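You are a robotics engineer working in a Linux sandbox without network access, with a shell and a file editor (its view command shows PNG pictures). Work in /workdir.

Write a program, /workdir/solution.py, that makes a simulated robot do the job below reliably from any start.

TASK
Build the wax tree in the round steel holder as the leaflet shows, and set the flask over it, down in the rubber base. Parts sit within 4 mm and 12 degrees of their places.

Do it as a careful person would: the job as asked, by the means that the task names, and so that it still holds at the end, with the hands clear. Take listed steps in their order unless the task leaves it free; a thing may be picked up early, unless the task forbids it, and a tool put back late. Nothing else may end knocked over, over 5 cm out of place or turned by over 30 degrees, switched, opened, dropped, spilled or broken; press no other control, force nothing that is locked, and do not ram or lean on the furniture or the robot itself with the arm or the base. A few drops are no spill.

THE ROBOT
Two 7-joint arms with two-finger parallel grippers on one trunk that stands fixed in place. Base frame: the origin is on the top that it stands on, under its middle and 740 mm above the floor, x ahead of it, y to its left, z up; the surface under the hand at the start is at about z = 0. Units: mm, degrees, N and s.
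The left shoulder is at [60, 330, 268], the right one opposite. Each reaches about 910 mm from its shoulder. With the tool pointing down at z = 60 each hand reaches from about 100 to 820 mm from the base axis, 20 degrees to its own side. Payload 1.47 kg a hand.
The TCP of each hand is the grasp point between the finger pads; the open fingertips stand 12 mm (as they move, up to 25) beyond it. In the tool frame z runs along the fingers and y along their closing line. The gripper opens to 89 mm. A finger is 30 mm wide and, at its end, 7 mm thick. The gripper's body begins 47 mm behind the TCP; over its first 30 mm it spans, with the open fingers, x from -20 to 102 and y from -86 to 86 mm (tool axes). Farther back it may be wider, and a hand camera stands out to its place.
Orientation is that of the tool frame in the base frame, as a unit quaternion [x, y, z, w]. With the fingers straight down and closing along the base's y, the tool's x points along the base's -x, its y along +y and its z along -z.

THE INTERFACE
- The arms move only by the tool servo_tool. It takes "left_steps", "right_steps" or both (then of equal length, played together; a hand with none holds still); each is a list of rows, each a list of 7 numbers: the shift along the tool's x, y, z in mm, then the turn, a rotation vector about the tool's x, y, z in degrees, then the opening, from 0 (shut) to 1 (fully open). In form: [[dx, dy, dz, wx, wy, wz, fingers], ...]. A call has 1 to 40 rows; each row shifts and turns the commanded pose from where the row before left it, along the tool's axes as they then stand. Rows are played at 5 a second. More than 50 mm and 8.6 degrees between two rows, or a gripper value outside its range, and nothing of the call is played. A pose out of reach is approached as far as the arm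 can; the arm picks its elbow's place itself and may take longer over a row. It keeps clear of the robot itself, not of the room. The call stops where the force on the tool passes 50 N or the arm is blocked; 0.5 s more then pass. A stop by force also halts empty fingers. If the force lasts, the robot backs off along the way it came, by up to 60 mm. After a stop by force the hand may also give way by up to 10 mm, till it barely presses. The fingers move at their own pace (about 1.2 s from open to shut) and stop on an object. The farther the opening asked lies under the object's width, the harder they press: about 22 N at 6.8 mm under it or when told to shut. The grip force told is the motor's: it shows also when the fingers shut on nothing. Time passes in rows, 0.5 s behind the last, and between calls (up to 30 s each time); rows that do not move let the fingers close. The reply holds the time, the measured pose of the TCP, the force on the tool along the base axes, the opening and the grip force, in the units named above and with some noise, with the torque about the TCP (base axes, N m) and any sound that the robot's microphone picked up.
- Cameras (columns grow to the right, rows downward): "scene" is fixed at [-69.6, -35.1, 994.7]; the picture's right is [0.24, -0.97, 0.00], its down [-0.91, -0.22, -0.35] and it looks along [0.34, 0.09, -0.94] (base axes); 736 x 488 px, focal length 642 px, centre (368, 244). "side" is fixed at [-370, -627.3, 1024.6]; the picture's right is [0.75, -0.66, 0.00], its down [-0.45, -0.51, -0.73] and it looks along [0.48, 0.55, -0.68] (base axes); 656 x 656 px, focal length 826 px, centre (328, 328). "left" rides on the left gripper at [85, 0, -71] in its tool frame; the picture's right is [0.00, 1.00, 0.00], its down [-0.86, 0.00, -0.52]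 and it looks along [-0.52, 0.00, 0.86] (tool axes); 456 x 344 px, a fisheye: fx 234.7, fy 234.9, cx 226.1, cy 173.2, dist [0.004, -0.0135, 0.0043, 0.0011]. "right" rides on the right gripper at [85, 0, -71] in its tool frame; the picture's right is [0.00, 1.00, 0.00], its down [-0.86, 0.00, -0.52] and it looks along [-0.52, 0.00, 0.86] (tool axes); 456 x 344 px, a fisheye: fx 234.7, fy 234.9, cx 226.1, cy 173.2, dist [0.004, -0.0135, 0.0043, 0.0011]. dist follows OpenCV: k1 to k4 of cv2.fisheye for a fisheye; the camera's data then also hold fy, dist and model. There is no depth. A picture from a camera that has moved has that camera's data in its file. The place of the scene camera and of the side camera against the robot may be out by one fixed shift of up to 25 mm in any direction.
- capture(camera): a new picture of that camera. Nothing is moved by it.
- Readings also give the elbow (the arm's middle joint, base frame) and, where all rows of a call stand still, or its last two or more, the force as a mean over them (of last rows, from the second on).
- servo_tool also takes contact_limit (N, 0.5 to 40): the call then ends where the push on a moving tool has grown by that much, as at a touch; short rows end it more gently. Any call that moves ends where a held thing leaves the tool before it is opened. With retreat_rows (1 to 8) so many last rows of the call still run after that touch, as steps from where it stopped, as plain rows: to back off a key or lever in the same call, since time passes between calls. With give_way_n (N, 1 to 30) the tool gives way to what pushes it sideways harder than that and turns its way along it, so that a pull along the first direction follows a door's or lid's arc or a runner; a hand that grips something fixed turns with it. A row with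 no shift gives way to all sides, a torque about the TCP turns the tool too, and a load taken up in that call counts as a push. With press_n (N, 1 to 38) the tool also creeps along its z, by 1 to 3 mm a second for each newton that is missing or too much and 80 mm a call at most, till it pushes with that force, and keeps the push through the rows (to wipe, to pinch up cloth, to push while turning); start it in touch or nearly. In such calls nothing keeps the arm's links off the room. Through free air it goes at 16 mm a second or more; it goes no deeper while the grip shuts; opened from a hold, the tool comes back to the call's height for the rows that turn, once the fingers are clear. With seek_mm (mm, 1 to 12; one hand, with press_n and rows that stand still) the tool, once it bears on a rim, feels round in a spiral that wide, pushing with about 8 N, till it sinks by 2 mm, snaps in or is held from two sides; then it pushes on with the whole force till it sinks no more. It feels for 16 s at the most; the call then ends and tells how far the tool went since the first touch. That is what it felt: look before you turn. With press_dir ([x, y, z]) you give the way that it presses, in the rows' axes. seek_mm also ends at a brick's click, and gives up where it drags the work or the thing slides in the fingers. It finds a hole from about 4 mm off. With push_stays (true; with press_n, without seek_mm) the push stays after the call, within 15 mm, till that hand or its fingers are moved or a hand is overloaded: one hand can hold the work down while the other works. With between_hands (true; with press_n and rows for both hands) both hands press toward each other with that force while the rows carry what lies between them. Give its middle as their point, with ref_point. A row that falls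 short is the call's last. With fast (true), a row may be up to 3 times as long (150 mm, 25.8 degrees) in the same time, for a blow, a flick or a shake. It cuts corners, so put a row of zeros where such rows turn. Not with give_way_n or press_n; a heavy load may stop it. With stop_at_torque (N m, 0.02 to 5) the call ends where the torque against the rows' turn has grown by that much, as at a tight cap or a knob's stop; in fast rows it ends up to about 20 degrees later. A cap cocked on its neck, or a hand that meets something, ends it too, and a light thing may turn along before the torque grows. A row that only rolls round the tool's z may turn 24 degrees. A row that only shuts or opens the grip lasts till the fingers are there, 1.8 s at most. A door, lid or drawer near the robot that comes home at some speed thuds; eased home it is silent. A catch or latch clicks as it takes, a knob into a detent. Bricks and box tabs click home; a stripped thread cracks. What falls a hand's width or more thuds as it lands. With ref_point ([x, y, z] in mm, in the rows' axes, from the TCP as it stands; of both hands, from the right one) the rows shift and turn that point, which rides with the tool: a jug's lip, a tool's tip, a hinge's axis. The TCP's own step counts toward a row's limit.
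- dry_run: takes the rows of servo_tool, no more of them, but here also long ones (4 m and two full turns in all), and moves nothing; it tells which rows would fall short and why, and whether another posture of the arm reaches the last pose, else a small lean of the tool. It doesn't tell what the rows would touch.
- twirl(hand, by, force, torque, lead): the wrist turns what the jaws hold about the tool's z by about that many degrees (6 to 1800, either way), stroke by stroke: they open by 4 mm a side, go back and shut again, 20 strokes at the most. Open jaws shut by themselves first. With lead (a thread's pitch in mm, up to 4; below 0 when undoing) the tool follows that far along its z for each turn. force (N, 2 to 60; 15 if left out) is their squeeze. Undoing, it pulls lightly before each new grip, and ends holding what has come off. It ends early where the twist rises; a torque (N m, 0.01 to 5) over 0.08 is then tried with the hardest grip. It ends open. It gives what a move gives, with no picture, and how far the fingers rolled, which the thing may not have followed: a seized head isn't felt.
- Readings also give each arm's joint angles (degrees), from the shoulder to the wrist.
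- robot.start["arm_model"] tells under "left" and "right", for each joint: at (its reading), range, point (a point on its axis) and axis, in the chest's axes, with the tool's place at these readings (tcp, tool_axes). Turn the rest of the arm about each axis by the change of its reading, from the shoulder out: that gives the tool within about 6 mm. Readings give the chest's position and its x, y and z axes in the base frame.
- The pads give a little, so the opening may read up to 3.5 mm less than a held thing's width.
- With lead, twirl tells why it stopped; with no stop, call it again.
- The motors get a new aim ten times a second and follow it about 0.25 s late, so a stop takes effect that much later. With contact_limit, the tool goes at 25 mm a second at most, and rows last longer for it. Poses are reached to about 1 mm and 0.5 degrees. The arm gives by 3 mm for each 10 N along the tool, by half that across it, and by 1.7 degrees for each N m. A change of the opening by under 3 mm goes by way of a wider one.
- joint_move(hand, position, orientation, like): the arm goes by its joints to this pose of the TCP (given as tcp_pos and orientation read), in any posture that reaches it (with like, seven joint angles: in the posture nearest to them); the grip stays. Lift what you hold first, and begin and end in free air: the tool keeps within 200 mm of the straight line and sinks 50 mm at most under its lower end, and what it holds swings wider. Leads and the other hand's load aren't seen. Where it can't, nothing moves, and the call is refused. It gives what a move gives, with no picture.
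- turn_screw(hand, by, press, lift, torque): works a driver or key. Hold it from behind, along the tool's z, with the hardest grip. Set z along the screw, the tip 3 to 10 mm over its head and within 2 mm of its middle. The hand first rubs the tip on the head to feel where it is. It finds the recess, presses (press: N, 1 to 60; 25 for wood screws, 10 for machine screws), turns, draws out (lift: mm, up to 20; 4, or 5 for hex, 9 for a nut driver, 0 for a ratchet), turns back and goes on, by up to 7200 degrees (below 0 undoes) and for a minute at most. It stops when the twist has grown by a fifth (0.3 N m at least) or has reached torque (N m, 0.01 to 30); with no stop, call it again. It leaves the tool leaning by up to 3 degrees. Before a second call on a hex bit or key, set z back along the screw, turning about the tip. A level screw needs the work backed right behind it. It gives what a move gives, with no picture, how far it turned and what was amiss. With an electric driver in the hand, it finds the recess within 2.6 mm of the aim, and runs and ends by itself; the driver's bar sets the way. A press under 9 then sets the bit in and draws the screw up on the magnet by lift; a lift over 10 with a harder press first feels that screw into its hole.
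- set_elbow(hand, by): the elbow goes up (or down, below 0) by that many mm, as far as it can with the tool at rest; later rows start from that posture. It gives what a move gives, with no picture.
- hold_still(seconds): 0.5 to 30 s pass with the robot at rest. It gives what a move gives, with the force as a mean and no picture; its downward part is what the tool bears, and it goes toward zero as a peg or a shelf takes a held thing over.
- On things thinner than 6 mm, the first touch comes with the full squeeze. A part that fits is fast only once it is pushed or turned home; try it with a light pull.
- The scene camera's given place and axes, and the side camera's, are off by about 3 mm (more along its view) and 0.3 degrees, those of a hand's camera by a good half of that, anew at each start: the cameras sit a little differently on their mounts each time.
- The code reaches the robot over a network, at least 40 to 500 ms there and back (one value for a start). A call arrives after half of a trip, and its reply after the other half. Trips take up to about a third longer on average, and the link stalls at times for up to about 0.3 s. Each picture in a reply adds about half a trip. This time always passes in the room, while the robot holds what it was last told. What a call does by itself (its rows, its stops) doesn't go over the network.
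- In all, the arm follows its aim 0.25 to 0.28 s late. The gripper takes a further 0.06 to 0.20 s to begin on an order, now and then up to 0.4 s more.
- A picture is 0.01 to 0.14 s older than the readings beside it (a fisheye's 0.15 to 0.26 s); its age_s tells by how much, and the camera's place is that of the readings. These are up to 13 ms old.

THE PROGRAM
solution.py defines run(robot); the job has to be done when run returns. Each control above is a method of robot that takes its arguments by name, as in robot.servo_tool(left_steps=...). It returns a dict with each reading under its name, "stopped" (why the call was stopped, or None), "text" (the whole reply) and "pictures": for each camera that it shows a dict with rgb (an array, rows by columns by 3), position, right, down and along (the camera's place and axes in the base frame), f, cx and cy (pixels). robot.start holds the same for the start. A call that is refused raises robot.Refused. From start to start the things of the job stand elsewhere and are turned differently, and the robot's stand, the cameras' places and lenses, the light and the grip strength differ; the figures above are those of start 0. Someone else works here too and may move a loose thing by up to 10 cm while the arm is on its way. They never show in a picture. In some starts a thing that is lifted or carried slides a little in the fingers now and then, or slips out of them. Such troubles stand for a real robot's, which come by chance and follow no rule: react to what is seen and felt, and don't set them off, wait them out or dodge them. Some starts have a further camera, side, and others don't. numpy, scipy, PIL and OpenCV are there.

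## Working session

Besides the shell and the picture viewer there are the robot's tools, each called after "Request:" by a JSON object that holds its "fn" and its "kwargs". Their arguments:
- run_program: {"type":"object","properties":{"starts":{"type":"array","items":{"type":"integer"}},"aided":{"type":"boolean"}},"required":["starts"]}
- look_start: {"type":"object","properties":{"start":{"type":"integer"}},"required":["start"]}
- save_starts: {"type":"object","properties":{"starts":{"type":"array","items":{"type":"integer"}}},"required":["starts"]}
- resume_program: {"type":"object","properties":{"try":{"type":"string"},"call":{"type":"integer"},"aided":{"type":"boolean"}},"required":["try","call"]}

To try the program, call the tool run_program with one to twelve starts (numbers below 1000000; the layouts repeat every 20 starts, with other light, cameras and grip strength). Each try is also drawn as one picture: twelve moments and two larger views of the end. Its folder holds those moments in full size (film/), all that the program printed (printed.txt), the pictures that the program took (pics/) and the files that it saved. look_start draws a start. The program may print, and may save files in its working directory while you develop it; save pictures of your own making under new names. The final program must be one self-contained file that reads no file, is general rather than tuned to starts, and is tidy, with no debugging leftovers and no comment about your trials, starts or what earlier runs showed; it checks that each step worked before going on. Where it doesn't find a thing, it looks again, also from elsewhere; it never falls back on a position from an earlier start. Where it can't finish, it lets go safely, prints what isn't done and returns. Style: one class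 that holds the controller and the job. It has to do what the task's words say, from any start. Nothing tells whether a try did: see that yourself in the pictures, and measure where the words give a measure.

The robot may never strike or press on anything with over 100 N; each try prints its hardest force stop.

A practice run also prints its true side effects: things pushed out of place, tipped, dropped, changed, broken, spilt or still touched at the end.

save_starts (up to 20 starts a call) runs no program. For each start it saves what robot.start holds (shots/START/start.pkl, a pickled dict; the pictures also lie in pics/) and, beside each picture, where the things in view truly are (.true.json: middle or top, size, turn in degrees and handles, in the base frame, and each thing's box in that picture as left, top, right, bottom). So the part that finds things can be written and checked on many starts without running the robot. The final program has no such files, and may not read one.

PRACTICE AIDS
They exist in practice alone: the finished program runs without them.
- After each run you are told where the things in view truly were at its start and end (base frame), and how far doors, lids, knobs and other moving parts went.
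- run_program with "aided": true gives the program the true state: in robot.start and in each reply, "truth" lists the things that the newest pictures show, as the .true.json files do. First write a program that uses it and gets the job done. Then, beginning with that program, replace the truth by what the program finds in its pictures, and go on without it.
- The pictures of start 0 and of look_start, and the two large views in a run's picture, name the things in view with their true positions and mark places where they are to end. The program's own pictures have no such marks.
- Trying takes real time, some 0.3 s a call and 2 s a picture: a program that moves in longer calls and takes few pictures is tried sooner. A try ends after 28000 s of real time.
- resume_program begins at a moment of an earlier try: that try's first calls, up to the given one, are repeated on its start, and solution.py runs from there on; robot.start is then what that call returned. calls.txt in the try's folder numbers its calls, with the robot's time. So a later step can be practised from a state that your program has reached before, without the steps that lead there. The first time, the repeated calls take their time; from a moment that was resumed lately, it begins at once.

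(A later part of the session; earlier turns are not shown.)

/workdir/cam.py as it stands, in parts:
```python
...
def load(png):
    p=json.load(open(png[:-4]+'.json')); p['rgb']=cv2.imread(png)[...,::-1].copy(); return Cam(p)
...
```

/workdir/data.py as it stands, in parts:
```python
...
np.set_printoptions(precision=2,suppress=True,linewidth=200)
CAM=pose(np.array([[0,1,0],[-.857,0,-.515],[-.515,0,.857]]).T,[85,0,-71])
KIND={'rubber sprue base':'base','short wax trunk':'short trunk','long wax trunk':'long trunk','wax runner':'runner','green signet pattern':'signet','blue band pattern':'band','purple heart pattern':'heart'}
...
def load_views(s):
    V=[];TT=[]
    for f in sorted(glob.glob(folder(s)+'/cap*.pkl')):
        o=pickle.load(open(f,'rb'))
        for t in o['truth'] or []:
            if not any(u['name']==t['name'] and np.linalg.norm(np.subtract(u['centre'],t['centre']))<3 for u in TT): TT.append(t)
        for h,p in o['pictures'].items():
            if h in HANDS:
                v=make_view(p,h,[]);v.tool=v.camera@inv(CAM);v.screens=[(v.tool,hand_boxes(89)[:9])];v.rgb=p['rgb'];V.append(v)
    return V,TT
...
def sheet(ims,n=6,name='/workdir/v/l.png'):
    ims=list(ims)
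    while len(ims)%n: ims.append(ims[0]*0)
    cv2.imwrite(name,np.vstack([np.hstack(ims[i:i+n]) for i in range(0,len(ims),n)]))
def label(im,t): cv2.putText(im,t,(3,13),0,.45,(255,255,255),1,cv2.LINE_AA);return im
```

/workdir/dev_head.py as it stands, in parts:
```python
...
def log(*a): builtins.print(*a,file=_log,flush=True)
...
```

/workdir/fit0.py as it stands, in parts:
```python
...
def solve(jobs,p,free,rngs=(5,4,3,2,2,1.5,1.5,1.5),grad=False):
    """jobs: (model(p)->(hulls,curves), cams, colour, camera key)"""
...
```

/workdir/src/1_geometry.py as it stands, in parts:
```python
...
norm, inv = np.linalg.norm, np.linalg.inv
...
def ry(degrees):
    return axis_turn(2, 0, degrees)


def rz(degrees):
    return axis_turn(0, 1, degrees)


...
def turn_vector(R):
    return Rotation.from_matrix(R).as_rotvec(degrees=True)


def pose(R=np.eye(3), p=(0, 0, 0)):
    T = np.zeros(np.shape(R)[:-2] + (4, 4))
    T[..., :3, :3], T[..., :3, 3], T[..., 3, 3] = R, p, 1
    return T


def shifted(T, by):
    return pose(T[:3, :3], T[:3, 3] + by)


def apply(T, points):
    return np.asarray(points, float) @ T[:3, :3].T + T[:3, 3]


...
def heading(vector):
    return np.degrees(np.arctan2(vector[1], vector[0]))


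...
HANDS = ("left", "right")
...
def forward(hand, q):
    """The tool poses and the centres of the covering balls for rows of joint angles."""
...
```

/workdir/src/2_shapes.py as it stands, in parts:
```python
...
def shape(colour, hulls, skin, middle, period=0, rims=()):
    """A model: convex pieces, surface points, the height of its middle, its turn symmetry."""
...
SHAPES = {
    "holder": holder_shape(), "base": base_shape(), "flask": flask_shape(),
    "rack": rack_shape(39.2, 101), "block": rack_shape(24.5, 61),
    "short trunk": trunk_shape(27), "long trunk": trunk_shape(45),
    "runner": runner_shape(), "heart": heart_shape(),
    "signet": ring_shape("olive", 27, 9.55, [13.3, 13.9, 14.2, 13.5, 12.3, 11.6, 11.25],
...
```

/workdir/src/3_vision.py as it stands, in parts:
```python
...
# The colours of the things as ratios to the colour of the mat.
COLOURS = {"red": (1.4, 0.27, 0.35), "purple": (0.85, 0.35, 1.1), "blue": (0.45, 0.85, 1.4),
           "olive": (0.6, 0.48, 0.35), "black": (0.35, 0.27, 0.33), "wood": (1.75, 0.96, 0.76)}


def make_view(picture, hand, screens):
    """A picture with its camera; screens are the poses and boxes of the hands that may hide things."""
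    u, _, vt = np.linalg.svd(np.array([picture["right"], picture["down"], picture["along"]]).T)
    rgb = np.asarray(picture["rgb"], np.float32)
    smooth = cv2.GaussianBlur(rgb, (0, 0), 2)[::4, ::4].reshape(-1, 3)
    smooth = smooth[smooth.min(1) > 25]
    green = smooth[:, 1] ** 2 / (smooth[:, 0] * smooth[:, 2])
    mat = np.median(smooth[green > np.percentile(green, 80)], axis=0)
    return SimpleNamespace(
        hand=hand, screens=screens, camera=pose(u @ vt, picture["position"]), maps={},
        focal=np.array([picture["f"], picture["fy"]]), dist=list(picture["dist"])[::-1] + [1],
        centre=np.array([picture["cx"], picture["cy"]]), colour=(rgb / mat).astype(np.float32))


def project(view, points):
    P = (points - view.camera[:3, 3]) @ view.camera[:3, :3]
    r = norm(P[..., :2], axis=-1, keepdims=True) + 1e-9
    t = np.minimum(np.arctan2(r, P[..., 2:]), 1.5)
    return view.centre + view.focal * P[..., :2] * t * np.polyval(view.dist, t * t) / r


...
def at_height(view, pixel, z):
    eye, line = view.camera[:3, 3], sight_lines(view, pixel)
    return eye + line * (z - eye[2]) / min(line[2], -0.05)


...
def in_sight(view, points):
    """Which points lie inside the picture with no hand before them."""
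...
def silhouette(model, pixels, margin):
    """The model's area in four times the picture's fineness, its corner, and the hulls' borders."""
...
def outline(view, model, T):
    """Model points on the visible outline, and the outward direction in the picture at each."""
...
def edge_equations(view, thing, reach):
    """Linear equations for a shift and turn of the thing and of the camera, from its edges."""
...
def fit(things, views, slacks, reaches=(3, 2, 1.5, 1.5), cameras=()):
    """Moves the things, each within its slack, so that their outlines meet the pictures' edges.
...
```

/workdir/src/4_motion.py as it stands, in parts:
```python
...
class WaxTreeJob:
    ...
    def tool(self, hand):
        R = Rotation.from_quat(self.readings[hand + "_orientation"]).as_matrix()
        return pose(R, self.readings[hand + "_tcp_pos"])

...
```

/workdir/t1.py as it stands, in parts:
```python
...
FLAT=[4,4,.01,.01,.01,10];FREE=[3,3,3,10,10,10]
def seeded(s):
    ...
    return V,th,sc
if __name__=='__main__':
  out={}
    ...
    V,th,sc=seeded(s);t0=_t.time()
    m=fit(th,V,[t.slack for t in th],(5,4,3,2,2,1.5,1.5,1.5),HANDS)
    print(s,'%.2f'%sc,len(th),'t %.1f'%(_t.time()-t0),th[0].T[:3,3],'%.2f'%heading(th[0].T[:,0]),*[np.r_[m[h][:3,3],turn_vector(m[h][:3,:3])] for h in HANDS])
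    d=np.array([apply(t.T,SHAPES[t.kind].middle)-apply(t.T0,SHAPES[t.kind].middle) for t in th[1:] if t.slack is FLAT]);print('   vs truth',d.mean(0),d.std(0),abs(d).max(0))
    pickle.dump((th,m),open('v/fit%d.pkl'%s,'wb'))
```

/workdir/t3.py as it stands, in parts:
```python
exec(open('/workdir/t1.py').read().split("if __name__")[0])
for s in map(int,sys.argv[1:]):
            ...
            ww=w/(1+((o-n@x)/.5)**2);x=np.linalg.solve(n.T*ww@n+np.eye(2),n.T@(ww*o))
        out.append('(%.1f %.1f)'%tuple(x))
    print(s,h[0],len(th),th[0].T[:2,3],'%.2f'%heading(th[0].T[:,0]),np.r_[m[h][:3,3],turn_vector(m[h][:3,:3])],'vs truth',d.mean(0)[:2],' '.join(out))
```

```bash
cd /workdir && grep -v "capture\|PIC\|hold_" runs/010_start9/log.txt | cut -c1-150; python - <<'EOF'
import pickle,glob
for s,nm in((0,'green'),(9,'blue')):
  last=None
  for f in sorted(glob.glob(f'runs/010_start{s}/cap*.pkl')):
    o=pickle.load(open(f,'rb'));t=[(t['centre'][:2],t['yaw']) for t in o['truth'] if nm in t['name'] and (t['centre'][2]==8 or t['centre'][1]<125 and nm=='blue')]
    if t and t!=last: print(s,f[-8:],o['extra']['time_s'],t);last=t
EOF
```

```text
   #1 4s joint l [480.  217.6 489.2] F [-0.1  0.6  0. ] w 88.7 [ 22  -5  -6  80   0 100   0]  
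   #2 9s joint r [298.8 -20.6 244.7] F [0.6 0.4 0.1] w 88.6 [ 30 -22  24 136   1  58  52]  
holder [338. -18.   0.] 0.8712946
   #5 13s joint r [337.8 -73.3  94.3] F [ 0.   0.1 -0.6] w 88.6 [ 95 -18 -62 157   3  20 -59]  
   #8 19s joint r [476.4 -80.5  91.1] F [-0.8  0.3 -0.5] w 88.6 [ 28  11  17 142  72 -13  53]  
   #9 21s joint r [ 423.8 -100.    47.5] F [-0.5  0.7 -0.7] w 88.6 [ -6  27  56 134 105 -30 110]  
   #10 22s joint r [338.3 -73.5 144. ] F [0.1 0.7 0.5] w 88.6 [-39  39  93 126 142 -45 164]  
   #11 24s joint r [337.8 -73.6  94.5] F [ 0.1  0.5 -0.3] w 88.6 [-34  38  84 129 138 -37 166]  
   #14 28s joint r [389.  150.2 105.8] F [-0.4  0.5 -0.3] w 88.6 [ 10  27  44 122  62  17  70]  
   #15 31s joint r [338.2  -6.1 118.5] F [ 0.2  1.  -1.1] w 88.6 [ 51  16   6 115 -16  71 -25]  
   #18 34s joint r [322.7 -33.4 108.1] F [ 0.5 -0.6  0.5] w 88.6 [ 46  -3   3 142   0  41   3]  
   #21 38s joint r [298.5 -18.3 102.4] F [ 0.3 -0.4  0.5] w 88.6 [ 45  -3   7 143   0  40  52]  
   #24 42s joint r [402.  131.2 134.3] F [ 0.3  0.2 -0.1] w 88.6 [ 72  18 -29 127 -73  -9 -53]  
   #25 45s joint r [298.4 -18.2 103.6] F [-0.1  0.1 -0.5] w 88.6 [  97   35  -61  112 -143  -56 -162]  
   #28 50s joint r [270.6 179.7 216. ] F [0.  0.2 0.7] w 88.6 [ 46   6   7 135 -70 -19 -47]  
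   #29 53s joint r [275.9 -18.3  79.1] F [ 0.2  0.2 -0.6] w 88.6 [-12 -24  81 157   1  18  69]  
   #32 57s joint r [323.1  -2.4 108.3] F [-0.2  0.1  0. ] w 88.6 [  5   2  46 137  -2  42  98]  
   #35 60s joint r [338.5  37.7  94.6] F [1.1 0.1 0.5] w 88.6 [ 57  21   1 111 -12  65 155]  
   #38 66s joint r [266.1  -4.1 135.1] F [ 0.1  0.1 -0.2] w 88.6 [ 23  30  51 107 -29  96 -16]  
   #39 70s joint r [338.   37.7  93.7] F [-0.2  0.5 -0.6] w 88.6 [  -4   68   87  106  -66  101 -170]  
   #42 74s joint r [415.6 118.5 119.1] F [-0.8  0.3 -0.7] w 88.6 [  12   22   44  122  -72   31 -158]  
   #43 76s joint r [337.8 -30.3 118.4] F [-0.1 -0.6 -0.1] w 88.6 [  47   13  -20  126 -134  -39  -99]  
   #46 81s joint r [ 692.1 -148.1  434.7] F [ 0.6 -0.5  0.4] w 88.6 [ 38   4 -17 103 -66  30 -50]  
   #47 83s joint r [ 479.2 -217.7  489.1] F [ 0.1 -0.3  0.8] w 88.6 [ 16  -5  -1  80   0 100   0]  
   #48 85s joint l [337.4  37.7  94.5] F [-0.3 -0.6  0.4] w 88.7 [ 38  -5   6 151  39  24 -80]  
   #51 90s joint l [420.8  20.9  62.3] F [-0.2  0.8 -0.2] w 88.7 [  9  17  41 138  89  -7  44]  
   #52 94s joint l [338.   37.3  93.9] F [ 0.2 -0.1 -0.1] w 88.7 [-23  36  78 124 141 -36 167]  
   #55 98s joint l [ 387.1 -191.6  119.2] F [0.  0.5 0.1] w 88.7 [ 19  29  38 116  64  19  70]  
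   #56 101s joint l [338.1 -30.3 118.3] F [0.5 0.3 1.3] w 88.7 [ 58  21   0 107 -14  74 -25]  
   #59 104s joint l [322.7  -2.2 107.9] F [0.  0.6 0.1] w 88.7 [ 35   2  17 136  -1  42   8]  
   #62 108s joint l [297.8 -18.3 102.6] F [-0.9  0.4 -0.4] w 88.7 [ 38   2  18 137  -1  41  57]  
   #65 112s joint l [ 400.6 -175.1  136.9] F [-0.1 -0.2  0.6] w 88.7 [ 65  22 -19 121 -70  -9 -52]  
   #66 116s joint l [298.3 -17.4 102.7] F [-0.3  0.7  1.1] w 88.7 [  95   39  -57  104 -141  -58 -158]  
   #69 120s joint l [ 284.4 -216.5  265.4] F [-0.8 -0.4  0.7] w 88.7 [ 34   8  20 127 -71 -19 -43]  
   #70 124s joint l [275.3 -17.7  78.6] F [-0.4  0.   0. ] w 88.7 [-24 -24  93 150   0  20  72]  
   #73 127s joint l [322.7 -33.5 107.5] F [-0.3  0.2 -0.6] w 88.7 [  4  10  51 131 -11  44 107]  
   #76 131s joint l [338.3 -73.4  94.6] F [0.6 0.3 0. ] w 88.7 [ 58  26   2 103 -12  68 156]  
   #79 137s joint l [265.7 -37.3 138.6] F [0.  0.2 0.2] w 88.7 [ 26  37  53  98 -32 100 -13]  
   #80 141s joint l [337.7 -73.6  93.9] F [ 0.  -0.9 -0.5] w 88.7 [   3   70   86   98  -68  103 -170]  
   #83 145s joint l [ 404.4 -171.3  124.4] F [ 0.3 -0.4  0.5] w 88.7 [  22   26   39  115  -75   32 -153]  
   #84 147s joint l [337.7  -5.7 118.3] F [ 0.  -0.3 -0.4] w 88.7 [  53   16  -22  122 -133  -38  -94]  
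0 0004.pkl 10.3 [([377.0, -53.0], 16.0)]
0 0015.pkl 32.2 [([334.0, -55.0], 12.0)]
9 0004.pkl 10.0 [([321.0, 104.0], 2.0)]
9 0045.pkl 77.9 [([336.0, 118.0], 84.0)]
```

```bash
cd /workdir && grep -v "capture\|PIC\|hold_" runs/010_start0/log.txt | cut -c1-130
```

```text
   #1 4s joint l [480.  217.5 489. ] F [0.3 0.1 0. ] w 88.5 [ 21  -5  -6  80   0 100   0]  
   #2 9s joint r [298.6 -20.3 245.1] F [0.8 0.7 0. ] w 89.2 [ 30 -22  24 136   1  59  52]  
holder [336. -70.   0.] 0.877088
   #5 14s joint r [ 335.8 -125.4   93.8] F [ 0.5 -0.1  0.6] w 89.2 [ 76 -23 -51 162   2  24 -66]  
   #8 20s joint r [ 378.  -122.2   90.2] F [-0.7  0.4 -0.3] w 89.2 [ -5 -12  44 159  36  16  52]  
   #9 23s joint r [ 335.9 -125.3   94.7] F [-0.4  0.2 -0.6] w 89.2 [-48  43  92 136 135 -40 164]  
   #12 28s joint r [391.   80.8  64.3] F [-0.3  0.7  1.2] w 89.2 [  4  25  44 130  60  14  67]  
   #13 31s joint r [336.  -58.1 118.1] F [ 0.4  0.7 -0.1] w 89.2 [ 53   8   0 125 -16  68 -28]  
   #16 34s joint r [321.3 -85.4 107.7] F [ 0.5  0.  -0.9] w 89.2 [ 47 -10  -4 150  -1  40  -1]  
   #19 38s joint r [295.9 -70.4 102.8] F [ 0.3 -0.5  0. ] w 89.2 [ 44 -11   4 152   1  39  47]  
   #22 43s joint r [398.2  69.9 129.7] F [ 0.8  0.2 -1.3] w 89.2 [ 70  10 -30 136 -73  -6 -60]  
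   #23 46s joint r [296.8 -70.4 103. ] F [-0.2  0.8  0.1] w 89.2 [  99   28  -66  122 -146  -51 -167]  
   #26 52s joint r [255.9 108.  149.7] F [-0.1 -0.2  0.6] w 89.2 [ 57   3  -8 144 -78 -18 -47]  
   #27 55s joint r [273.5 -70.4  79.5] F [-0.1 -1.  -0.8] w 89.2 [  9 -23  55 166 -13  16  76]  
   #30 58s joint r [320.9 -54.7 107.6] F [ 0.4 -0.1 -0.6] w 89.2 [ 13  -7  34 145   6  41  87]  
   #33 63s joint r [336.5 -14.5  94.2] F [ 0.4 -0.2  0.1] w 89.2 [ 51  14   3 122 -14  61 153]  
   #36 69s joint r [251.8 -67.3 127.2] F [-0.4  0.4 -0.8] w 89.2 [  9  27  62 119 -30  95 -17]  
   #37 73s joint r [336.4 -14.5  94.4] F [-0.3  0.7 -0.2] w 89.2 [ -15   72   93  116  -69  104 -169]  
   #40 78s joint r [407.8  53.3  99.1] F [-0.4 -0.7 -0.2] w 89.2 [  -8   21   59  131  -73   32 -161]  
   #41 80s joint r [335.3 -82.  118.3] F [-0.9  0.3 -0.1] w 89.2 [  32    8  -12  132 -137  -38 -104]  
   #44 84s joint r [ 690.9 -192.2  430.1] F [-0.6  0.3  1.1] w 89.2 [ 29   2 -12 106 -68  30 -52]  
   #45 87s joint r [ 479.8 -217.5  488.3] F [ 0.5  0.  -0.5] w 89.2 [ 15  -5   0  80   0 100   0]  
   #46 89s joint l [335.8 -14.1  93.2] F [0.8 1.3 0.1] w 88.5 [ 38   1  12 145  35  22 -72]  
   #49 97s joint l [336.  -14.   94.6] F [-0.4  0.  -0.7] w 88.5 [ -6  35  66 116 146 -36 166]  
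   #52 102s joint l [ 388.  -256.1  153.2] F [ 0.1 -0.2  0.5] w 88.5 [ 28  32  32 105  67  21  71]  
   #53 105s joint l [336.4 -81.6 118.5] F [-0.3 -0.4 -0.6] w 88.5 [ 61  29   1  95 -12  79 -24]  
   #56 108s joint l [320.6 -54.8 107.9] F [0.7 0.1 0.2] w 88.5 [ 58   9  -2 128   0  43  11]  
   #59 112s joint l [296.7 -70.2 102.8] F [-0.4 -0.1  0.3] w 88.5 [ 57   9   3 128  -1  43  60]  
   #62 118s joint l [ 404.1 -241.6  161.5] F [-0.5 -0.3  1. ] w 88.5 [ 75  29 -27 110 -69 -11 -47]  
   #63 121s joint l [296.2 -69.3 103.1] F [ 0.9  0.  -0.2] w 88.5 [  93   47  -55   92 -138  -64 -153]  
   #66 126s joint l [ 313.9 -254.2  336.4] F [-0.2  0.   0. ] w 88.5 [ 27  12  27 116 -72 -20 -37]  
   #67 130s joint l [273.6 -70.1  79.1] F [ 0.5  0.3 -0.3] w 88.5 [-40 -23 110 140  -5  24  77]  
   #70 134s joint l [320.8 -85.6 107.8] F [ 0.8 -0.1 -0.6] w 88.5 [ 14  18  46 122 -18  47 116]  
   #73 138s joint l [ 335.7 -125.3   93.9] F [-0.1 -0.4 -0.2] w 88.5 [ 61  34   2  91 -10  73 157]  
   #76 144s joint l [240.7 -94.4 133.7] F [ 0.2  0.8 -0.4] w 88.5 [ 38  45  51  85 -36 105 -12]  
   #77 148s joint l [ 336.8 -125.3   93.5] F [ 0.1  0.  -0.8] w 88.5 [  14   80   92   84  -77  113 -170]  
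   #80 153s joint l [ 359.2 -265.   127.5] F [0.3 0.1 0.2] w 88.5 [  37   34   34  104  -82   34 -146]  
   #81 155s joint l [336.4 -57.9 118.4] F [0.3 0.7 0.6] w 88.5 [  59   22  -22  113 -134  -39  -86]  
```

```bash
cd /workdir && cat > t4.py <<'EOF'
exec(open('/workdir/t1.py').read().split("if __name__")[0])
folder=lambda s:'/workdir/runs/010_start%d'%s
for s in map(int,sys.argv[1:]):
  for h in HANDS:
    V,th,sc=seeded(s);V=[v for v in V if v.hand==h]
    th=[t for t in th if norm(t.T[:2,3]-th[0].T[:2,3])<200 and t.kind not in('band','base') and not(s==0 and t.kind=='signet' and t.T[1,3]<0)]
    fit(th,V,[t.slack for t in th],(8,6,5))
    m=fit(th,V,[t.slack for t in th],(5,4,3,2,2,1.5,1.5,1.5),(h,))
    d=np.array([apply(t.T,SHAPES[t.kind].middle)-apply(t.T0,SHAPES[t.kind].middle) for t in th[1:] if t.slack is FLAT])
    out=[]
    for v in V:
        E=[(outline(v,SHAPES[t.kind],t.T)[1],e) for t in th for e in [edge_equations(v,t,1.5)] if e]
        n=np.concatenate([e[0] for e in E]);o=np.concatenate([e[1][2] for e in E]);w=np.concatenate([e[1][3] for e in E]);x=np.zeros(2)
        for _ in range(4):
            ww=w/(1+((o-n@x)/.5)**2);x=np.linalg.solve(n.T*ww@n+np.eye(2),n.T@(ww*o))
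        out.append('(%.1f %.1f)'%tuple(x))
    print(s,h[0],len(th),th[0].T[:2,3],'%.2f'%heading(th[0].T[:,0]),np.r_[m[h][:3,3],turn_vector(m[h][:3,:3])],'vs truth',d.mean(0)[:2],'\n    ',' '.join(out))
EOF
(python t4.py 0 9 > v/a.txt &  python t4.py 7 > v/b.txt; wait); cat v/a.txt v/b.txt; python - <<'EOF'
exec(open('/workdir/data.py').read())
np.set_printoptions(precision=4)
for f in sorted(glob.glob('runs/010_start7/cap*.pkl'))[:26:2]:
    o=pickle.load(open(f,'rb'));h=list(o['pictures'])[0];p=o['pictures'][h];e=o['extra']
    T=pose(Rotation.from_quat(e[h+'_orientation']).as_matrix(),e[h+'_tcp_pos']);v=make_view(p,h,[]);C=inv(T)@v.camera;Tf=forward(h,np.array(e[h+'_joint angles']))[0][0];D=inv(T)@Tf
    print(h,C[:3,3].round(2),turn_vector(CAM[:3,:3].T@C[:3,:3]).round(2),'fk-read',(Tf[:3,3]-T[:3,3]).round(1),turn_vector(D[:3,:3]).round(2),p['right'],e[h+'_orientation'])
EOF
```

```text
0 l 6 [335.92 -69.91] 0.27 [ 1.2   0.28  1.06 -0.29  0.07 -0.35] vs truth [-1.21 -0.22] 
     (0.0 -0.2) (0.0 -0.2) (-0.2 0.4) (-0.1 0.2) (0.0 0.1) (0.2 0.2) (-0.1 -0.4) (0.1 0.2) (-0.2 -0.3) (0.0 -0.1) (0.1 0.4)
0 r 6 [336.84 -69.89] 0.24 [-0.03 -1.61 -1.93 -0.22  0.13 -0.16] vs truth [-0.43 -0.2 ] 
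     (-0.2 0.0) (-0.0 -0.0) (-0.0 -0.0) (0.2 0.1) (0.1 -0.0) (0.0 0.0) (-0.1 0.1) (-0.1 0.1) (-0.0 0.1) (0.1 -0.4) (0.0 -0.3) (-0.0 0.3)
9 l 7 [336.14 -19.83] 0.08 [ 0.81 -0.24  0.88 -0.06 -0.11 -0.17] vs truth [-0.84  0.48] 
     (-0.0 -0.2) (0.1 -0.4) (-0.1 0.5) (-0.0 0.0) (0.0 0.2) (-0.1 0.1) (-0.1 -0.3) (-0.1 0.1) (0.1 -0.1) (0.1 -0.1) (0.0 0.2)
9 r 7 [337.35 -19.54] 0.13 [ 0.58 -0.44  0.2  -0.22  0.03  0.01] vs truth [0.42 0.84] 
     (-0.3 -0.1) (-0.0 -0.2) (0.1 -0.2) (-0.0 0.1) (0.1 0.1) (0.1 0.1) (0.0 0.1) (-0.0 -0.0) (-0.1 -0.1) (0.2 -0.0) (-0.2 0.1) (-0.1 0.1)
7 l 5 [337.73 -19.94] 0.18 [ 1.22 -1.3   1.46 -0.12  0.06 -0.22] vs truth [-0.19  0.1 ] 
     (0.0 -0.1) (-0.1 -0.3) (-0.1 0.7) (-0.0 0.2) (-0.0 0.4) (-0.0 -0.0) (-0.0 -0.3) (0.1 0.3) (0.1 -0.1) (-0.2 -0.3) (0.4 0.2)
7 r 5 [336.46 -19.91] 0.27 [-1.5  -2.28  2.15 -0.35  0.07 -0.25] vs truth [-1.74  0.1 ] 
     (-0.0 -0.0) (-0.1 -0.1) (0.0 0.0) (0.1 0.3) (-0.1 -0.1) (0.1 -0.0) (0.1 0.0) (0.0 0.1) (-0.0 0.1) (-0.1 -0.2) (0.0 -0.0) (-0.0 0.2)
right [ 84.69  -0.1  -70.83] [-0.08  0.04 -0.07] fk-read [ 0.1 -0.1 -0.2] [-0.07  0.12 -0.02] [ 0.0036 -1.     -0.0017] [0.996, 0.001, 0.086, -0.001]
right [ 85.05  -0.38 -71.08] [-0.09 -0.01 -0.12] fk-read [-0.2 -0.2  0. ] [ 0.04 -0.02 -0.04] [1.     0.0045 0.0013] [0.695, 0.697, 0.124, -0.123]
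right [ 84.73  -0.08 -71.17] [-0.15 -0.1  -0.12] fk-read [ 0.1 -0.5 -0.1] [ 0.09 -0.01  0.03] [ 0.7068 -0.7074  0.0018] [0.924, 0.382, 0.001, 0.002]
right [ 84.74  -0.12 -71.13] [-0.14  0.05 -0.12] fk-read [ 0.2 -0.2 -0.1] [-0.02  0.02  0.  ] [-0.0017 -1.     -0.0043] [1.0, -0.002, 0.001, -0.002]
right [ 84.54   0.25 -71.28] [-0.09  0.09 -0.03] fk-read [-0.1  0.3  0.3] [0.02 0.1  0.03] [-0.7065 -0.7077  0.0022] [0.924, -0.383, 0.001, 0.001]
right [ 85.16   0.66 -71.16] [-0.2  -0.02 -0.06] fk-read [-0.3  0.7  0.5] [ 0.06 -0.12 -0.04] [-1.     -0.0016  0.0039] [0.697, -0.696, 0.122, 0.125]
left [ 85.22  -0.96 -71.43] [-0.25  0.05  0.01] fk-read [-0.2  0.2 -0.6] [-0.06 -0.1   0.05] [-1.     -0.001   0.0038] [0.697, -0.696, 0.122, 0.124]
left [ 84.39  -1.02 -71.79] [-0.17  0.08  0.03] fk-read [0.  0.1 0.1] [-0.03 -0.04  0.08] [-1.     -0.0036  0.0006] [0.691, -0.689, -0.154, -0.154]
left [ 86.14  -0.22 -71.83] [-0.2   0.01 -0.06] fk-read [ 0.2 -0.2  0.3] [-0.03  0.02  0.06] [ 0.0029 -1.     -0.0044] [1.0, 0.001, 0.001, -0.002]
left [ 86.36  -0.11 -71.33] [-0.17 -0.01 -0.04] fk-read [-0.  -0.1  0.1] [-0.06  0.01 -0.02] [ 0.0018 -1.      0.0041] [0.976, 0.001, 0.217, 0.002]
left [ 85.51   1.01 -71.44] [-0.12 -0.06 -0.12] fk-read [-0.3  0.4 -0.6] [ 0.11  0.06 -0.03] [ 1.     -0.004  -0.0009] [0.698, 0.694, 0.124, -0.123]
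left [ 84.73   1.35 -71.9 ] [-0.02 -0.02 -0.12] fk-read [0.4 0.3 0.2] [ 0.07  0.06 -0.07] [ 1.      0.0039 -0.0011] [0.689, 0.691, -0.154, 0.155]
```

```bash
cd /workdir && python - <<'EOF'
s=open('data.py').read()
s=s.replace("v.tool=v.camera@inv(CAM);","e=o.get('extra');v.tool=pose(Rotation.from_quat(e[h+'_orientation']).as_matrix(),e[h+'_tcp_pos']) if e else v.camera@inv(CAM);v.camera=v.tool@CAM;")
s=s.replace("CAM=pose(np.array([[0,1,0],[-.857,0,-.515],[-.515,0,.857]]).T,[85,0,-71])","CAM=pose(ry(-31)@rz(90),[85,0,-71])")
open('data.py','w').write(s)
EOF
(python t4.py 0 9 > v/a.txt &  python t4.py 7 > v/b.txt; wait); cat v/a.txt v/b.txt
```

```text
0 l 6 [337.07 -69.92] 0.02 [ 1.15  0.5   0.64 -0.4   0.06 -0.19] vs truth [-0.1 -0.2] 
     (0.0 -0.2) (-0.1 0.2) (0.1 0.2) (0.1 -0.1) (0.0 -0.1) (-0.1 0.3) (0.0 -0.0) (0.0 -0.3) (-0.2 -0.2) (0.1 0.2) (0.0 0.3)
0 r 6 [337.06 -69.87] 0.04 [ 0.19 -1.61 -1.92 -0.31  0.07 -0.02] vs truth [-0.19 -0.1 ] 
     (-0.2 0.0) (0.1 -0.0) (-0.1 0.0) (0.0 -0.1) (0.0 0.0) (-0.1 -0.1) (-0.0 0.1) (0.0 0.2) (0.1 -0.2) (-0.0 0.0) (-0.2 0.1) (0.1 -0.0)
9 l 7 [337.01 -19.82] -0.04 [ 0.75 -0.37  0.15 -0.25 -0.16 -0.07] vs truth [-0.11  0.59] 
     (-0.0 -0.3) (-0.1 0.0) (0.1 0.1) (0.1 0.0) (-0.2 0.1) (-0.1 -0.1) (0.1 0.2) (-0.1 -0.1) (-0.0 -0.1) (0.2 0.1) (0.2 0.0)
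9 r 7 [336.97 -19.87] -0.03 [ 0.75 -0.44  0.32 -0.34 -0.02  0.14] vs truth [-0.17  0.67] 
     (-0.2 0.0) (0.1 -0.0) (-0.1 -0.0) (0.1 0.3) (-0.0 -0.1) (-0.1 -0.0) (0.1 -0.1) (-0.0 0.1) (0.0 0.1) (0.0 -0.1) (0.0 -0.1) (-0.0 0.0)
7 l 5 [336.93 -20.13] 0.03 [ 1.3  -1.32  0.66 -0.31  0.03 -0.12] vs truth [-0.74 -0.42] 
     (0.0 -0.2) (0.0 0.0) (-0.1 0.0) (-0.1 -0.0) (0.2 0.2) (0.1 0.4) (-0.0 -0.1) (-0.2 -0.2) (0.2 0.1) (-0.0 -0.3) (0.1 0.2)
7 r 5 [336.99 -20.06] 0.02 [-1.19 -2.28  2.03 -0.47 -0.03 -0.09] vs truth [-0.95 -0.49] 
     (-0.1 0.2) (-0.0 -0.0) (0.1 0.0) (0.1 -0.1) (0.1 -0.3) (0.1 0.1) (0.2 0.2) (-0.1 0.3) (-0.2 0.1) (-0.1 -0.2) (0.1 -0.1) (-0.2 0.0)
```

```bash
cd /workdir && cat > t5.py <<'EOF'
exec(open('/workdir/data.py').read())
ims=[]
for s,i in ((1,0),(11,0),(18,0),(12,15),(3,1),(19,12),(13,0),(17,15)):
    V,_=load_views(s);v=V[i]
    c=np.log(cv2.GaussianBlur(v.colour,(0,0),.7)+.05);a,b=c[...,0]-c[...,1],c[...,2]-c[...,1]
    g=lambda x,k:cv2.cvtColor(np.clip(128+x*k,0,255).astype(np.uint8),cv2.COLOR_GRAY2BGR)
    ims+=[label(v.rgb[...,::-1].copy(),str(s))[:260],g(-b-.35*np.maximum(a-.25,0)*2,500)[:260]]
sheet(ims,4)
EOF
python t5.py
```

```text
(no output)
```

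View /workdir/v/l.png

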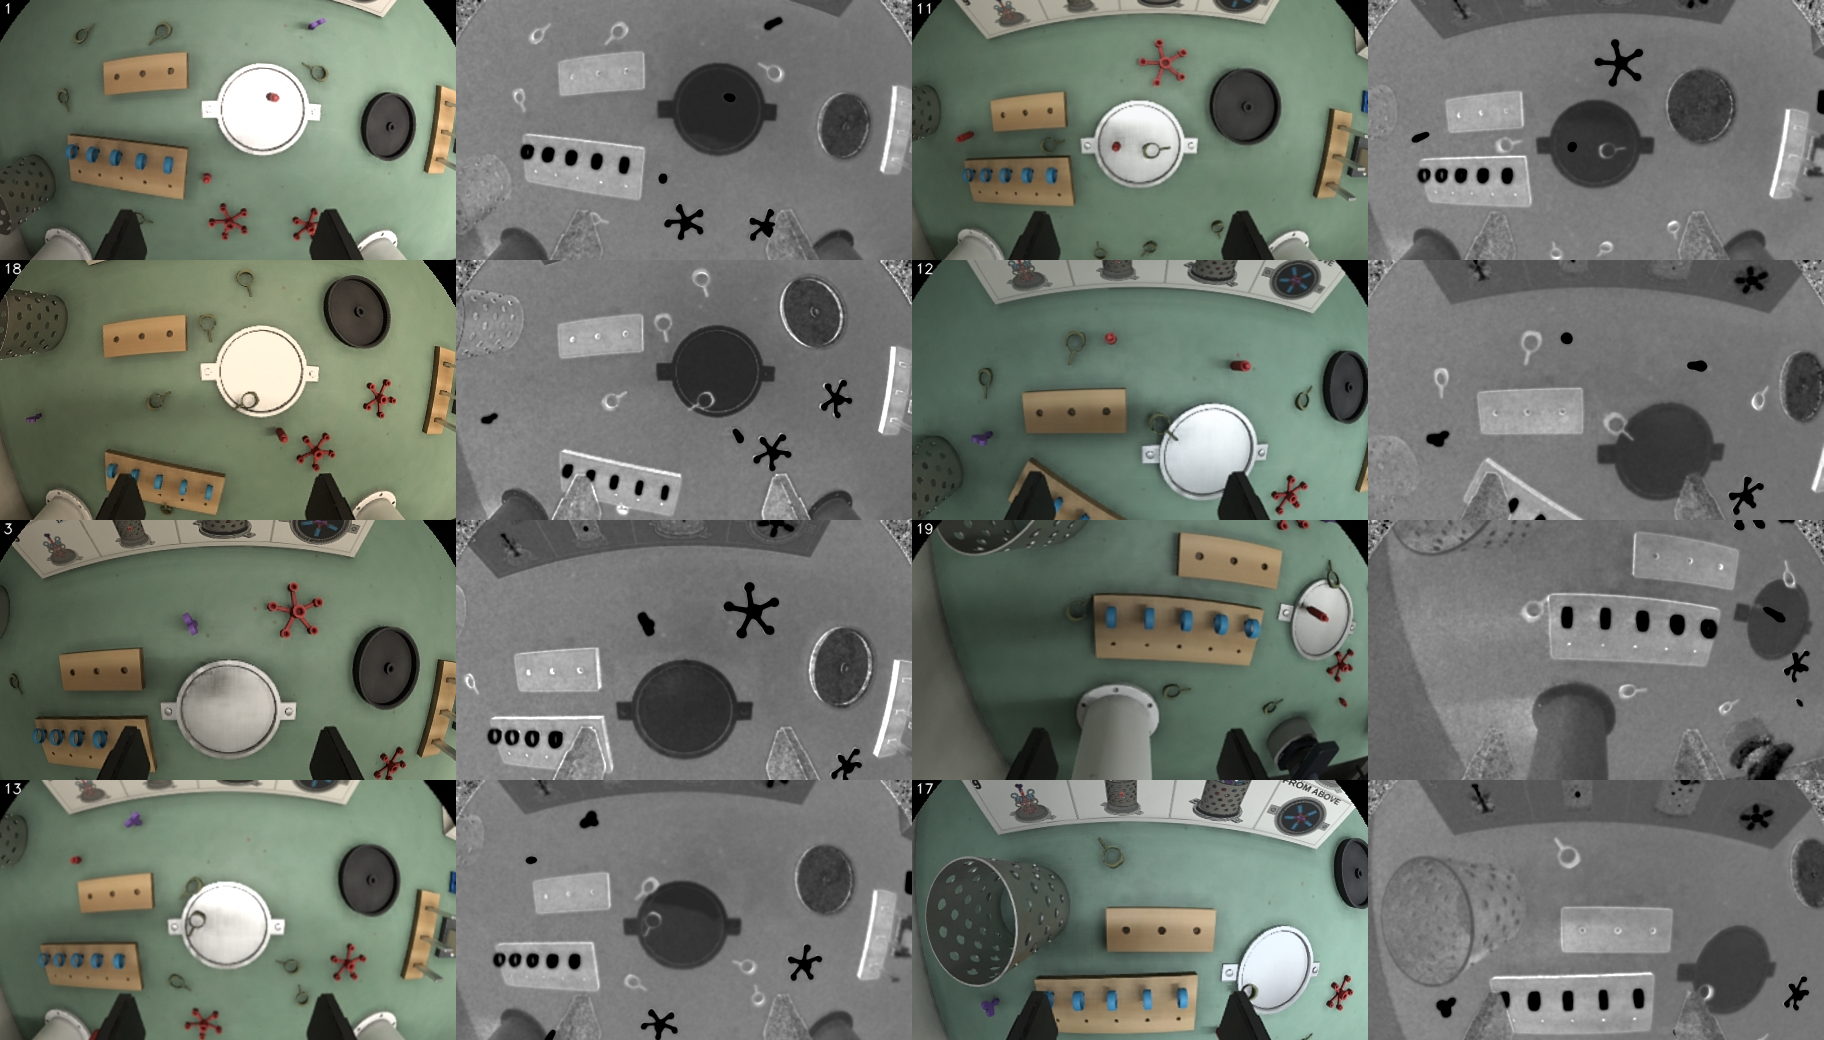

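```bash
cd /workdir && sed -i 's/CAM=pose(ry(-31)/CAM=pose(ry(-31.3)/; s/v.camera=v.tool@CAM;/v.camera=v.tool@CAM if e else v.camera;/' data.py && sed -i 's/    m=fit(th,V,\[t.slack for t in th\],(5,4,3,2,2,1.5,1.5,1.5),HANDS)/    fit(th[:1],V,[FLAT],(10,8,6,5));m=fit(th,V,[t.slack for t in th],(5,4,3,2,2,1.5),HANDS)/' t1.py && (OMP_NUM_THREADS=1 python t1.py $(seq 0 9) > v/a.txt & OMP_NUM_THREADS=1 python t1.py $(seq 10 19) > v/b.txt; wait); cat v/a.txt v/b.txt | grep -v "vs truth" | cut -c1-60; cat > t6.py <<'EOF'
exec(open('/workdir/data.py').read())
for s in range(20):
    V,_=load_views(s);th,m=pickle.load(open('v/fit%d.pkl'%s,'rb'))
    print(s,[(t.t['centre'],t.t['tilt'],(t.T[2,:3]).round(2).tolist()) for t in th if t.kind=='signet' and t.t['centre'][2]>4.5 and (t.t['tilt']!=85 or t.t['centre'][2]!=8)])
    acc={}
    for v in V:
        v.camera=v.camera@m[v.hand];c=np.log(v.colour+.06);f=np.stack([c[...,1],c[...,0]-c[...,1],c[...,2]-c[...,1]],-1)
        blk=SimpleNamespace(kind='block',T=shifted(th[0].T,[55.2,164.8,0]))
        for t in th+[blk]:
            S=SHAPES[t.kind];P=apply(t.T,S.points)
            if in_sight(v,P).mean()<.99 or norm(P[0]-v.camera[:3,3])>360: continue
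            mk,c0,_=silhouette(S,project(v,P),1);mk=cv2.resize(mk.astype(np.float32),None,fx=.25,fy=.25,interpolation=cv2.INTER_AREA);yy,xx=np.nonzero(cv2.GaussianBlur(mk,(0,0),.7)>.9)
            acc.setdefault((v.hand[0],S.colour),[]).append(f[yy+int(c0[1]),xx+int(c0[0])])
    for h in 'lr':
        if s%3==0 or s in(13,17): print('  ',h,' '.join('%s %s'%(k[1][:3],'/'.join('%.2f:%.2f'%tuple(np.percentile(np.concatenate(a)[:,i],[10,90])) for i in range(3)).replace('0.','.')) for k,a in sorted(acc.items()) if k[0]==h and sum(map(len,a))))
EOF
python t6.py
```

```text
0 0.87 17 t 5.0 [336.63 -70.01   0.01] 0.03 [ 1.04  0.6  -0.
1 0.49 17 t 5.2 [337.01 -69.43   0.02] -0.08 [-1.05 -0.28  3
2 0.84 17 t 4.7 [336.5  -69.97   0.01] 0.03 [ 1.69 -0.33 -0.
3 0.64 17 t 4.8 [337.11 -70.12   0.02] 0.16 [-0.17 -0.   -1.
4 0.83 17 t 4.9 [236.84 -70.59   0.02] -0.11 [ 0.37  1.55 -0
5 0.85 17 t 5.3 [236.87 -70.05   0.01] -0.03 [ 1.06 -0.15  1
6 0.85 17 t 5.1 [286.83 -19.72   0.01] -0.05 [ 1.56 -0.62  2
7 0.84 17 t 5.1 [336.68 -20.14   0.01] -0.13 [ 1.07 -0.83  0
8 0.86 17 t 5.1 [337.26  30.31   0.01] -0.19 [-0.03 -0.38 -0
9 0.87 17 t 5.5 [336.96 -19.62   0.02] 0.22 [ 0.54 -0.96  0.
10 0.88 17 t 5.4 [337.17  29.94   0.02] -0.13 [ 1.19 -0.88 -
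11 0.85 17 t 5.7 [286.96 -20.52   0.02] -0.16 [-1.11 -0.69  
12 0.81 17 t 5.2 [336.9   29.8    0.03] 0.06 [ 0.5  -1.14  1
13 0.84 17 t 5.1 [287.15 -19.44   0.01] -0.02 [ 0.57  0.09 -
14 0.83 17 t 4.9 [336.76 -70.01   0.02] 0.05 [-0.38 -1.91  0
15 0.87 17 t 5.1 [287.06 -19.98   0.03] -0.05 [-1.22 -1.62  
16 0.86 17 t 4.7 [286.85 -70.03   0.01] -0.02 [-0.08  2.19 -
17 0.86 17 t 4.9 [337.05 -70.07   0.02] -0.15 [-0.36 -0.65  
18 0.71 17 t 5.3 [337.13 -70.06   0.02] 0.02 [ 0.04 -0.22 -0
19 0.86 17 t 5.7 [237.24  30.32   0.02] -0.07 [ 0.47  0.08 -
0 []
   l bla -2.01:-.65/-.03:.19/-.03:.14 blu -.44:.41/-.51:-.10/.26:.40 oli -1.01:.27/.06:.17/-.22:.04 pur -1.11:-.02/.26:.49/.31:.71 red -1.57:-.47/.71:1.22/-.03:.11 ste -.08:.95/.18:.21/.11:.14 woo -.15:.55/.33:.41/-.22:-.09
   r bla -1.32:-.57/.15:.20/.09:.15 blu -.95:.19/-.50:-.18/.26:.39 oli -1.13:.05/.09:.17/-.24:-.00 pur -1.26:-.21/.38:.51/.53:.74 red -1.79:-.43/.83:1.35/-.04:.12 ste -.24:.90/.17:.19/.11:.15 woo -.45:.27/.35:.41/-.22:-.14
1 []
2 []
3 []
   l blu -.71:.41/-.51:-.03/.21:.39 oli -.90:.03/-.03:.13/-.21:-.06 pur -1.03:-.03/.18:.46/.33:.68 red -1.51:-.28/.38:1.12/-.02:.11 ste -.01:.70/.17:.27/.10:.15 woo -.17:.60/.33:.39/-.20:-.08
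   r bla -1.03:-.61/.17:.21/.09:.15 blu -.94:.07/-.58:-.16/.23:.41 oli -1.34:-.01/-.00:.14/-.48:-.10 pur -1.19:-.10/.36:.51/.54:.75 red -2.02:-.27/.81:1.49/-.20:.14 ste -.13:.80/.18:.20/.11:.20 woo -.56:.38/.34:.41/-.25:-.13
4 [([204.0, -117.0, 12.0], 97, [-0.1, 0.99, -0.12])]
5 [([304.0, -59.0, 11.0], 105, [0.05, 0.97, -0.24])]
6 [([288.0, 37.0, 13.0], 94, [-0.08, 0.99, -0.05])]
   l blu -.67:.37/-.50:-.06/.24:.39 oli -.91:-.00/.02:.16/-.19:-.03 pur -1.06:-.01/.28:.48/.44:.70 red -1.48:-.27/.60:1.18/.01:.13 ste -.11:.76/.17:.19/.11:.14 woo -.33:.36/.32:.38/-.21:-.10
   r bla -1.25:-.57/.14:.19/.09:.14 blu -.86:.06/-.53:-.12/.23:.41 oli -1.21:-.05/.04:.16/-.29:-.09 pur -1.15:-.07/.33:.50/.51:.73 red -1.77:-.30/.77:1.33/-.02:.13 ste -.21:.72/.17:.18/.11:.14 woo -.59:.37/.33:.38/-.22:-.13
7 []
8 []
9 []
   l blu -.75:.34/-.53:-.13/.24:.39 oli -1.16:.03/.06:.17/-.28:-.03 pur -1.02:-.20/.28:.49/.48:.73 red -1.68:-.45/.79:1.26/-.09:.11 ste -.09:.92/.14:.18/.11:.18 woo -.29:.49/.33:.40/-.21:-.11
   r bla -1.17:-.63/.16:.20/.09:.14 blu -.81:-.00/-.49:.04/.19:.39 oli -1.10:-.03/.10:.19/-.25:.00 pur -.99:-.17/.27:.49/.43:.73 red -1.61:-.54/.73:1.23/-.06:.10 ste -.09:.85/.12:.18/.11:.19 woo -.54:.24/.34:.40/-.23:-.15
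10 []
11 []
12 [([371.0, 89.0, 11.0], 105, [-0.05, 0.95, -0.3])]
   l blu -.73:.42/-.57:-.19/.26:.40 oli -1.14:-.00/-.01:.15/-.25:-.06 pur -1.03:-.21/.31:.48/.50:.72 red -1.63:-.47/.71:1.23/-.04:.12 ste -.04:.87/.17:.22/.12:.15 woo -.13:.49/.33:.40/-.20:-.11
   r bla -1.16:-.63/.14:.19/.10:.15 blu -.86:.12/-.56:-.01/.16:.39 oli -1.00:-.08/.03:.16/-.23:-.03 red -1.54:-.48/.68:1.21/-.04:.11 ste .01:.97/.18:.22/.12:.15 woo -.70:.21/.35:.41/-.25:-.16
13 [([340.0, 30.0, 8.0], 88, [-0.44, 0.89, 0.06])]
   l blu -.66:.42/-.58:-.24/.30:.41 oli -1.42:.15/.05:.18/-.37:-.07 pur -.82:.07/.32:.51/.52:.75 red -1.78:-.46/.85:1.41/-.11:.12 ste -.13:.96/.15:.18/.11:.19 woo -.55:.44/.33:.41/-.25:-.12
   r bla -1.35:-.71/.14:.19/.08:.14 blu -.84:.03/-.45:.10/.13:.38 oli -1.16:-.02/.05:.17/-.25:-.06 pur -.80:-.28/.34:.48/.51:.72 red -1.57:-.60/.78:1.25/-.06:.10 ste -.15:.91/.17:.19/.11:.18 woo -.51:.31/.34:.40/-.23:-.14
14 []
15 []
   l blu -.67:.39/-.52:-.06/.22:.40 oli -.91:.12/-.01:.14/-.26:-.07 pur -.61:-.03/.22:.47/.23:.72 red -1.51:-.46/.66:1.23/-.04:.11 ste .08:.91/.18:.22/.13:.16 woo -.41:.43/.33:.40/-.22:-.12
   r bla -1.48:-.65/.13:.19/.07:.14 blu -.92:-.01/-.51:.01/.17:.39 oli -1.22:.04/-.04:.15/-.35:-.09 red -1.77:-.49/.78:1.35/-.08:.12 ste -.04:.93/.18:.20/.12:.17 woo -.65:.33/.34:.41/-.25:-.14
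16 [([293.0, 15.0, 6.0], 93, [0.01, 0.99, -0.1])]
17 [([312.0, -17.0, 13.0], 98, [-0.1, 0.99, -0.09])]
   l blu -.71:.40/-.55:-.19/.26:.39 oli -1.19:-.02/.03:.16/-.22:-.02 pur -.85:-.13/.32:.48/.54:.72 red -1.64:-.40/.80:1.27/-.01:.12 ste -.03:.81/.17:.19/.12:.14 woo -.23:.56/.33:.39/-.21:-.08
   r bla -1.11:-.53/.16:.19/.10:.14 blu -.80:.09/-.48:.01/.19:.38 oli -1.18:-.02/.07:.17/-.21:-.01 red -1.56:-.46/.75:1.20/-.02:.11 ste -.04:.72/.13:.18/.12:.15 woo -.35:.32/.33:.39/-.22:-.12
18 [([107.0, 87.0, 13.0], 113, [-0.02, 0.91, -0.41]), ([294.0, -46.0, 11.0], 95, [-0.02, 1.0, -0.07])]
   l blu -.57:.41/-.56:-.25/.28:.40 oli -1.33:.04/.03:.16/-.31:-.07 pur -.92:-.13/.32:.48/.53:.74 red -1.62:-.44/.77:1.26/-.08:.12 ste .04:.96/.17:.19/.12:.16 woo -.20:.56/.32:.40/-.22:-.09
   r bla -1.14:-.46/.16:.20/.07:.14 blu -1.03:.21/-.54:-.19/.21:.40 oli -1.42:.03/.08:.18/-.52:-.09 red -1.83:-.39/.82:1.34/-.22:.13 ste -.12:.88/.11:.19/.10:.18 woo -.58:.38/.33:.40/-.26:-.13
19 [([309.0, 38.0, 9.0], 68, [0.01, 0.93, 0.37])]
```

```bash
cd /workdir && python - <<'EOF'
s=open('src/3_vision.py').read()
s=s.replace('''COLOURS = {"red": (1.4, 0.27, 0.35), "purple": (0.85, 0.35, 1.1), "blue": (0.45, 0.85, 1.4),
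           "olive": (0.6, 0.48, 0.35), "black": (0.35, 0.27, 0.33), "wood": (1.75, 0.96, 0.76)}
''','''COLOURS = {"red": (1.05, 0.35, 0.37), "purple": (0.76, 0.45, 0.95), "blue": (0.41, 0.72, 1.08),
           "olive": (0.56, 0.49, 0.37), "black": (0.43, 0.35, 0.41), "wood": (1.4, 0.95, 0.78)}
''')
s=s.replace('''def make_view(picture, hand, screens):
    """A picture with its camera; screens are the poses and boxes of the hands that may hide things."""
    u, _, vt = np.linalg.svd(np.array([picture["right"], picture["down"], picture["along"]]).T)
    rgb''','''def given_camera(picture):
    u, _, vt = np.linalg.svd(np.array([picture["right"], picture["down"], picture["along"]]).T)
    return pose(u @ vt, picture["position"])


def make_view(picture, hand, camera, screens):
    """A picture with its camera; screens are the poses and boxes of the hands that may hide things."""
    rgb''').replace('camera=pose(u @ vt, picture["position"]), maps','camera=camera, maps')
s+='''def colour_map(view, colour):
    """For each pixel how far it shows the colour, from 0 to 1."""
    if colour not in view.maps:
        red, green, blue = cv2.split(np.log(cv2.GaussianBlur(view.colour, (0, 0), 0.6) + 0.06))
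        yellow = 0.585 * (red - green) - 0.81 * (blue - green)
        pink = 0.81 * (red - green) + 0.585 * (blue - green)
        bright = green + 2.1
        if colour == "olive":
            ridges = [cv2.morphologyEx(cv2.GaussianBlur(m, (0, 0), 0.6), cv2.MORPH_TOPHAT, np.ones((19, 19)))
                      for m in (yellow - 1.6 * np.maximum(pink - 0.06, 0), -blue)]
            tests = [(ridges[0] - 0.04) / 0.1, ridges[1] / 0.25, yellow / 0.08, bright / 0.4]
        else:
            tests = {
                "red": lambda: [(pink - 0.28) / 0.2, yellow / 0.15, (red + 1.8) / 0.3],
                "purple": lambda: [(pink - 0.28) / 0.2, -yellow / 0.1, (blue + 1.6) / 0.3],
                "blue": lambda: [(-yellow - 0.1) / 0.2, (0.3 - pink) / 0.2, (blue + 1.6) / 0.3],
                "wood": lambda: [(yellow - 0.15) / 0.1, (pink - 0.03) / 0.08, (0.45 - pink) / 0.1],
                "black": lambda: [(pink - 0.03) / 0.1, (-0.25 - green) / 0.2, (0.4 - pink) / 0.1],
                "steel": lambda: [np.maximum(pink / 0.15, blue / 0.6), (0.2 - abs(yellow)) / 0.08,
                                  (green + 0.6) / 0.3],
                "grey": lambda: [pink / 0.08, (0.2 - abs(yellow)) / 0.08, (0.2 - green) / 0.3],
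            }[colour]()
        view.maps[colour] = np.clip(np.min(tests, axis=0), 0, 1).astype(np.float32)
    return view.maps[colour]


def likeness(view, kind, T, search=1):
    """How well a thing's area and its colour in the picture agree, and the pose where they do best."""
    model = SHAPES[kind]
    mask, corner, _ = silhouette(model, project(view, apply(T, model.points)), 4)
    area = cv2.resize(mask.astype(np.float32), None, fx=0.25, fy=0.25, interpolation=cv2.INTER_AREA)
    around = cv2.dilate((area > 0.2).astype(np.float32), np.ones((3, 3)), iterations=3)
    area = cv2.GaussianBlur(area, (0, 0), 0.8)
    size = np.array(area.shape[::-1]) + 2 * search
    window = cv2.warpAffine(colour_map(view, model.colour), np.c_[np.eye(2), search - corner], size)
    both = cv2.matchTemplate(window, area, cv2.TM_CCORR)
    score = 2 * both / (cv2.matchTemplate(window ** 2, around, cv2.TM_CCORR) + (area ** 2).sum())
    _, best, _, at = cv2.minMaxLoc(score)
    middle = apply(T, model.middle)
    return best, shifted(T, at_height(view, project(view, middle) + at - search, middle[2]) - middle)


def covered(view, things, margin=0):
    """The pixels on which the things appear."""
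    mask = np.zeros(view.colour.shape[:2], np.uint8)
    for thing in things:
        model = SHAPES[thing.kind]
        pixels = np.round(project(view, apply(thing.T, model.points))).astype(np.int32)
        for hull in model.hulls:
            cv2.fillConvexPoly(mask, cv2.convexHull(pixels[hull]), 1)
    return cv2.dilate(mask, np.ones((2 * margin + 1,) * 2)) > 0


'''
open('src/3_vision.py','w').write(s)
s=open('data.py').read()
s=s.replace("v=make_view(p,h,[]);","v=make_view(p,h,given_camera(p),[]);")
open('data.py','w').write(s)
EOF
cat > t5.py <<'EOF'
exec(open('/workdir/data.py').read())
ims=[]
for s,i in ((1,0),(11,7),(18,11),(12,15),(3,1),(19,12),(13,5),(17,14)):
    V,_=load_views(s);v=V[i];M=lambda c:colour_map(v,c)[...,None]
    a=M('red')*[0,0,255]+M('purple')*[255,0,255]+M('blue')*[255,100,0]+M('olive')*[0,255,255]
    b=M('wood')*[0,120,255]+M('black')*[200,0,0]+M('steel')*[200,200,200]+M('grey')*[0,120,0]
    ims+=[label(v.rgb[...,::-1].copy(),str(s))[:250],np.clip(a,0,255).astype(np.uint8)[:250],np.clip(b,0,255).astype(np.uint8)[:250]]
sheet([cv2.resize(i,None,fx=.7,fy=.7,interpolation=cv2.INTER_AREA) for i in ims],6)
EOF
python t5.py
```

```text
(no output)
```

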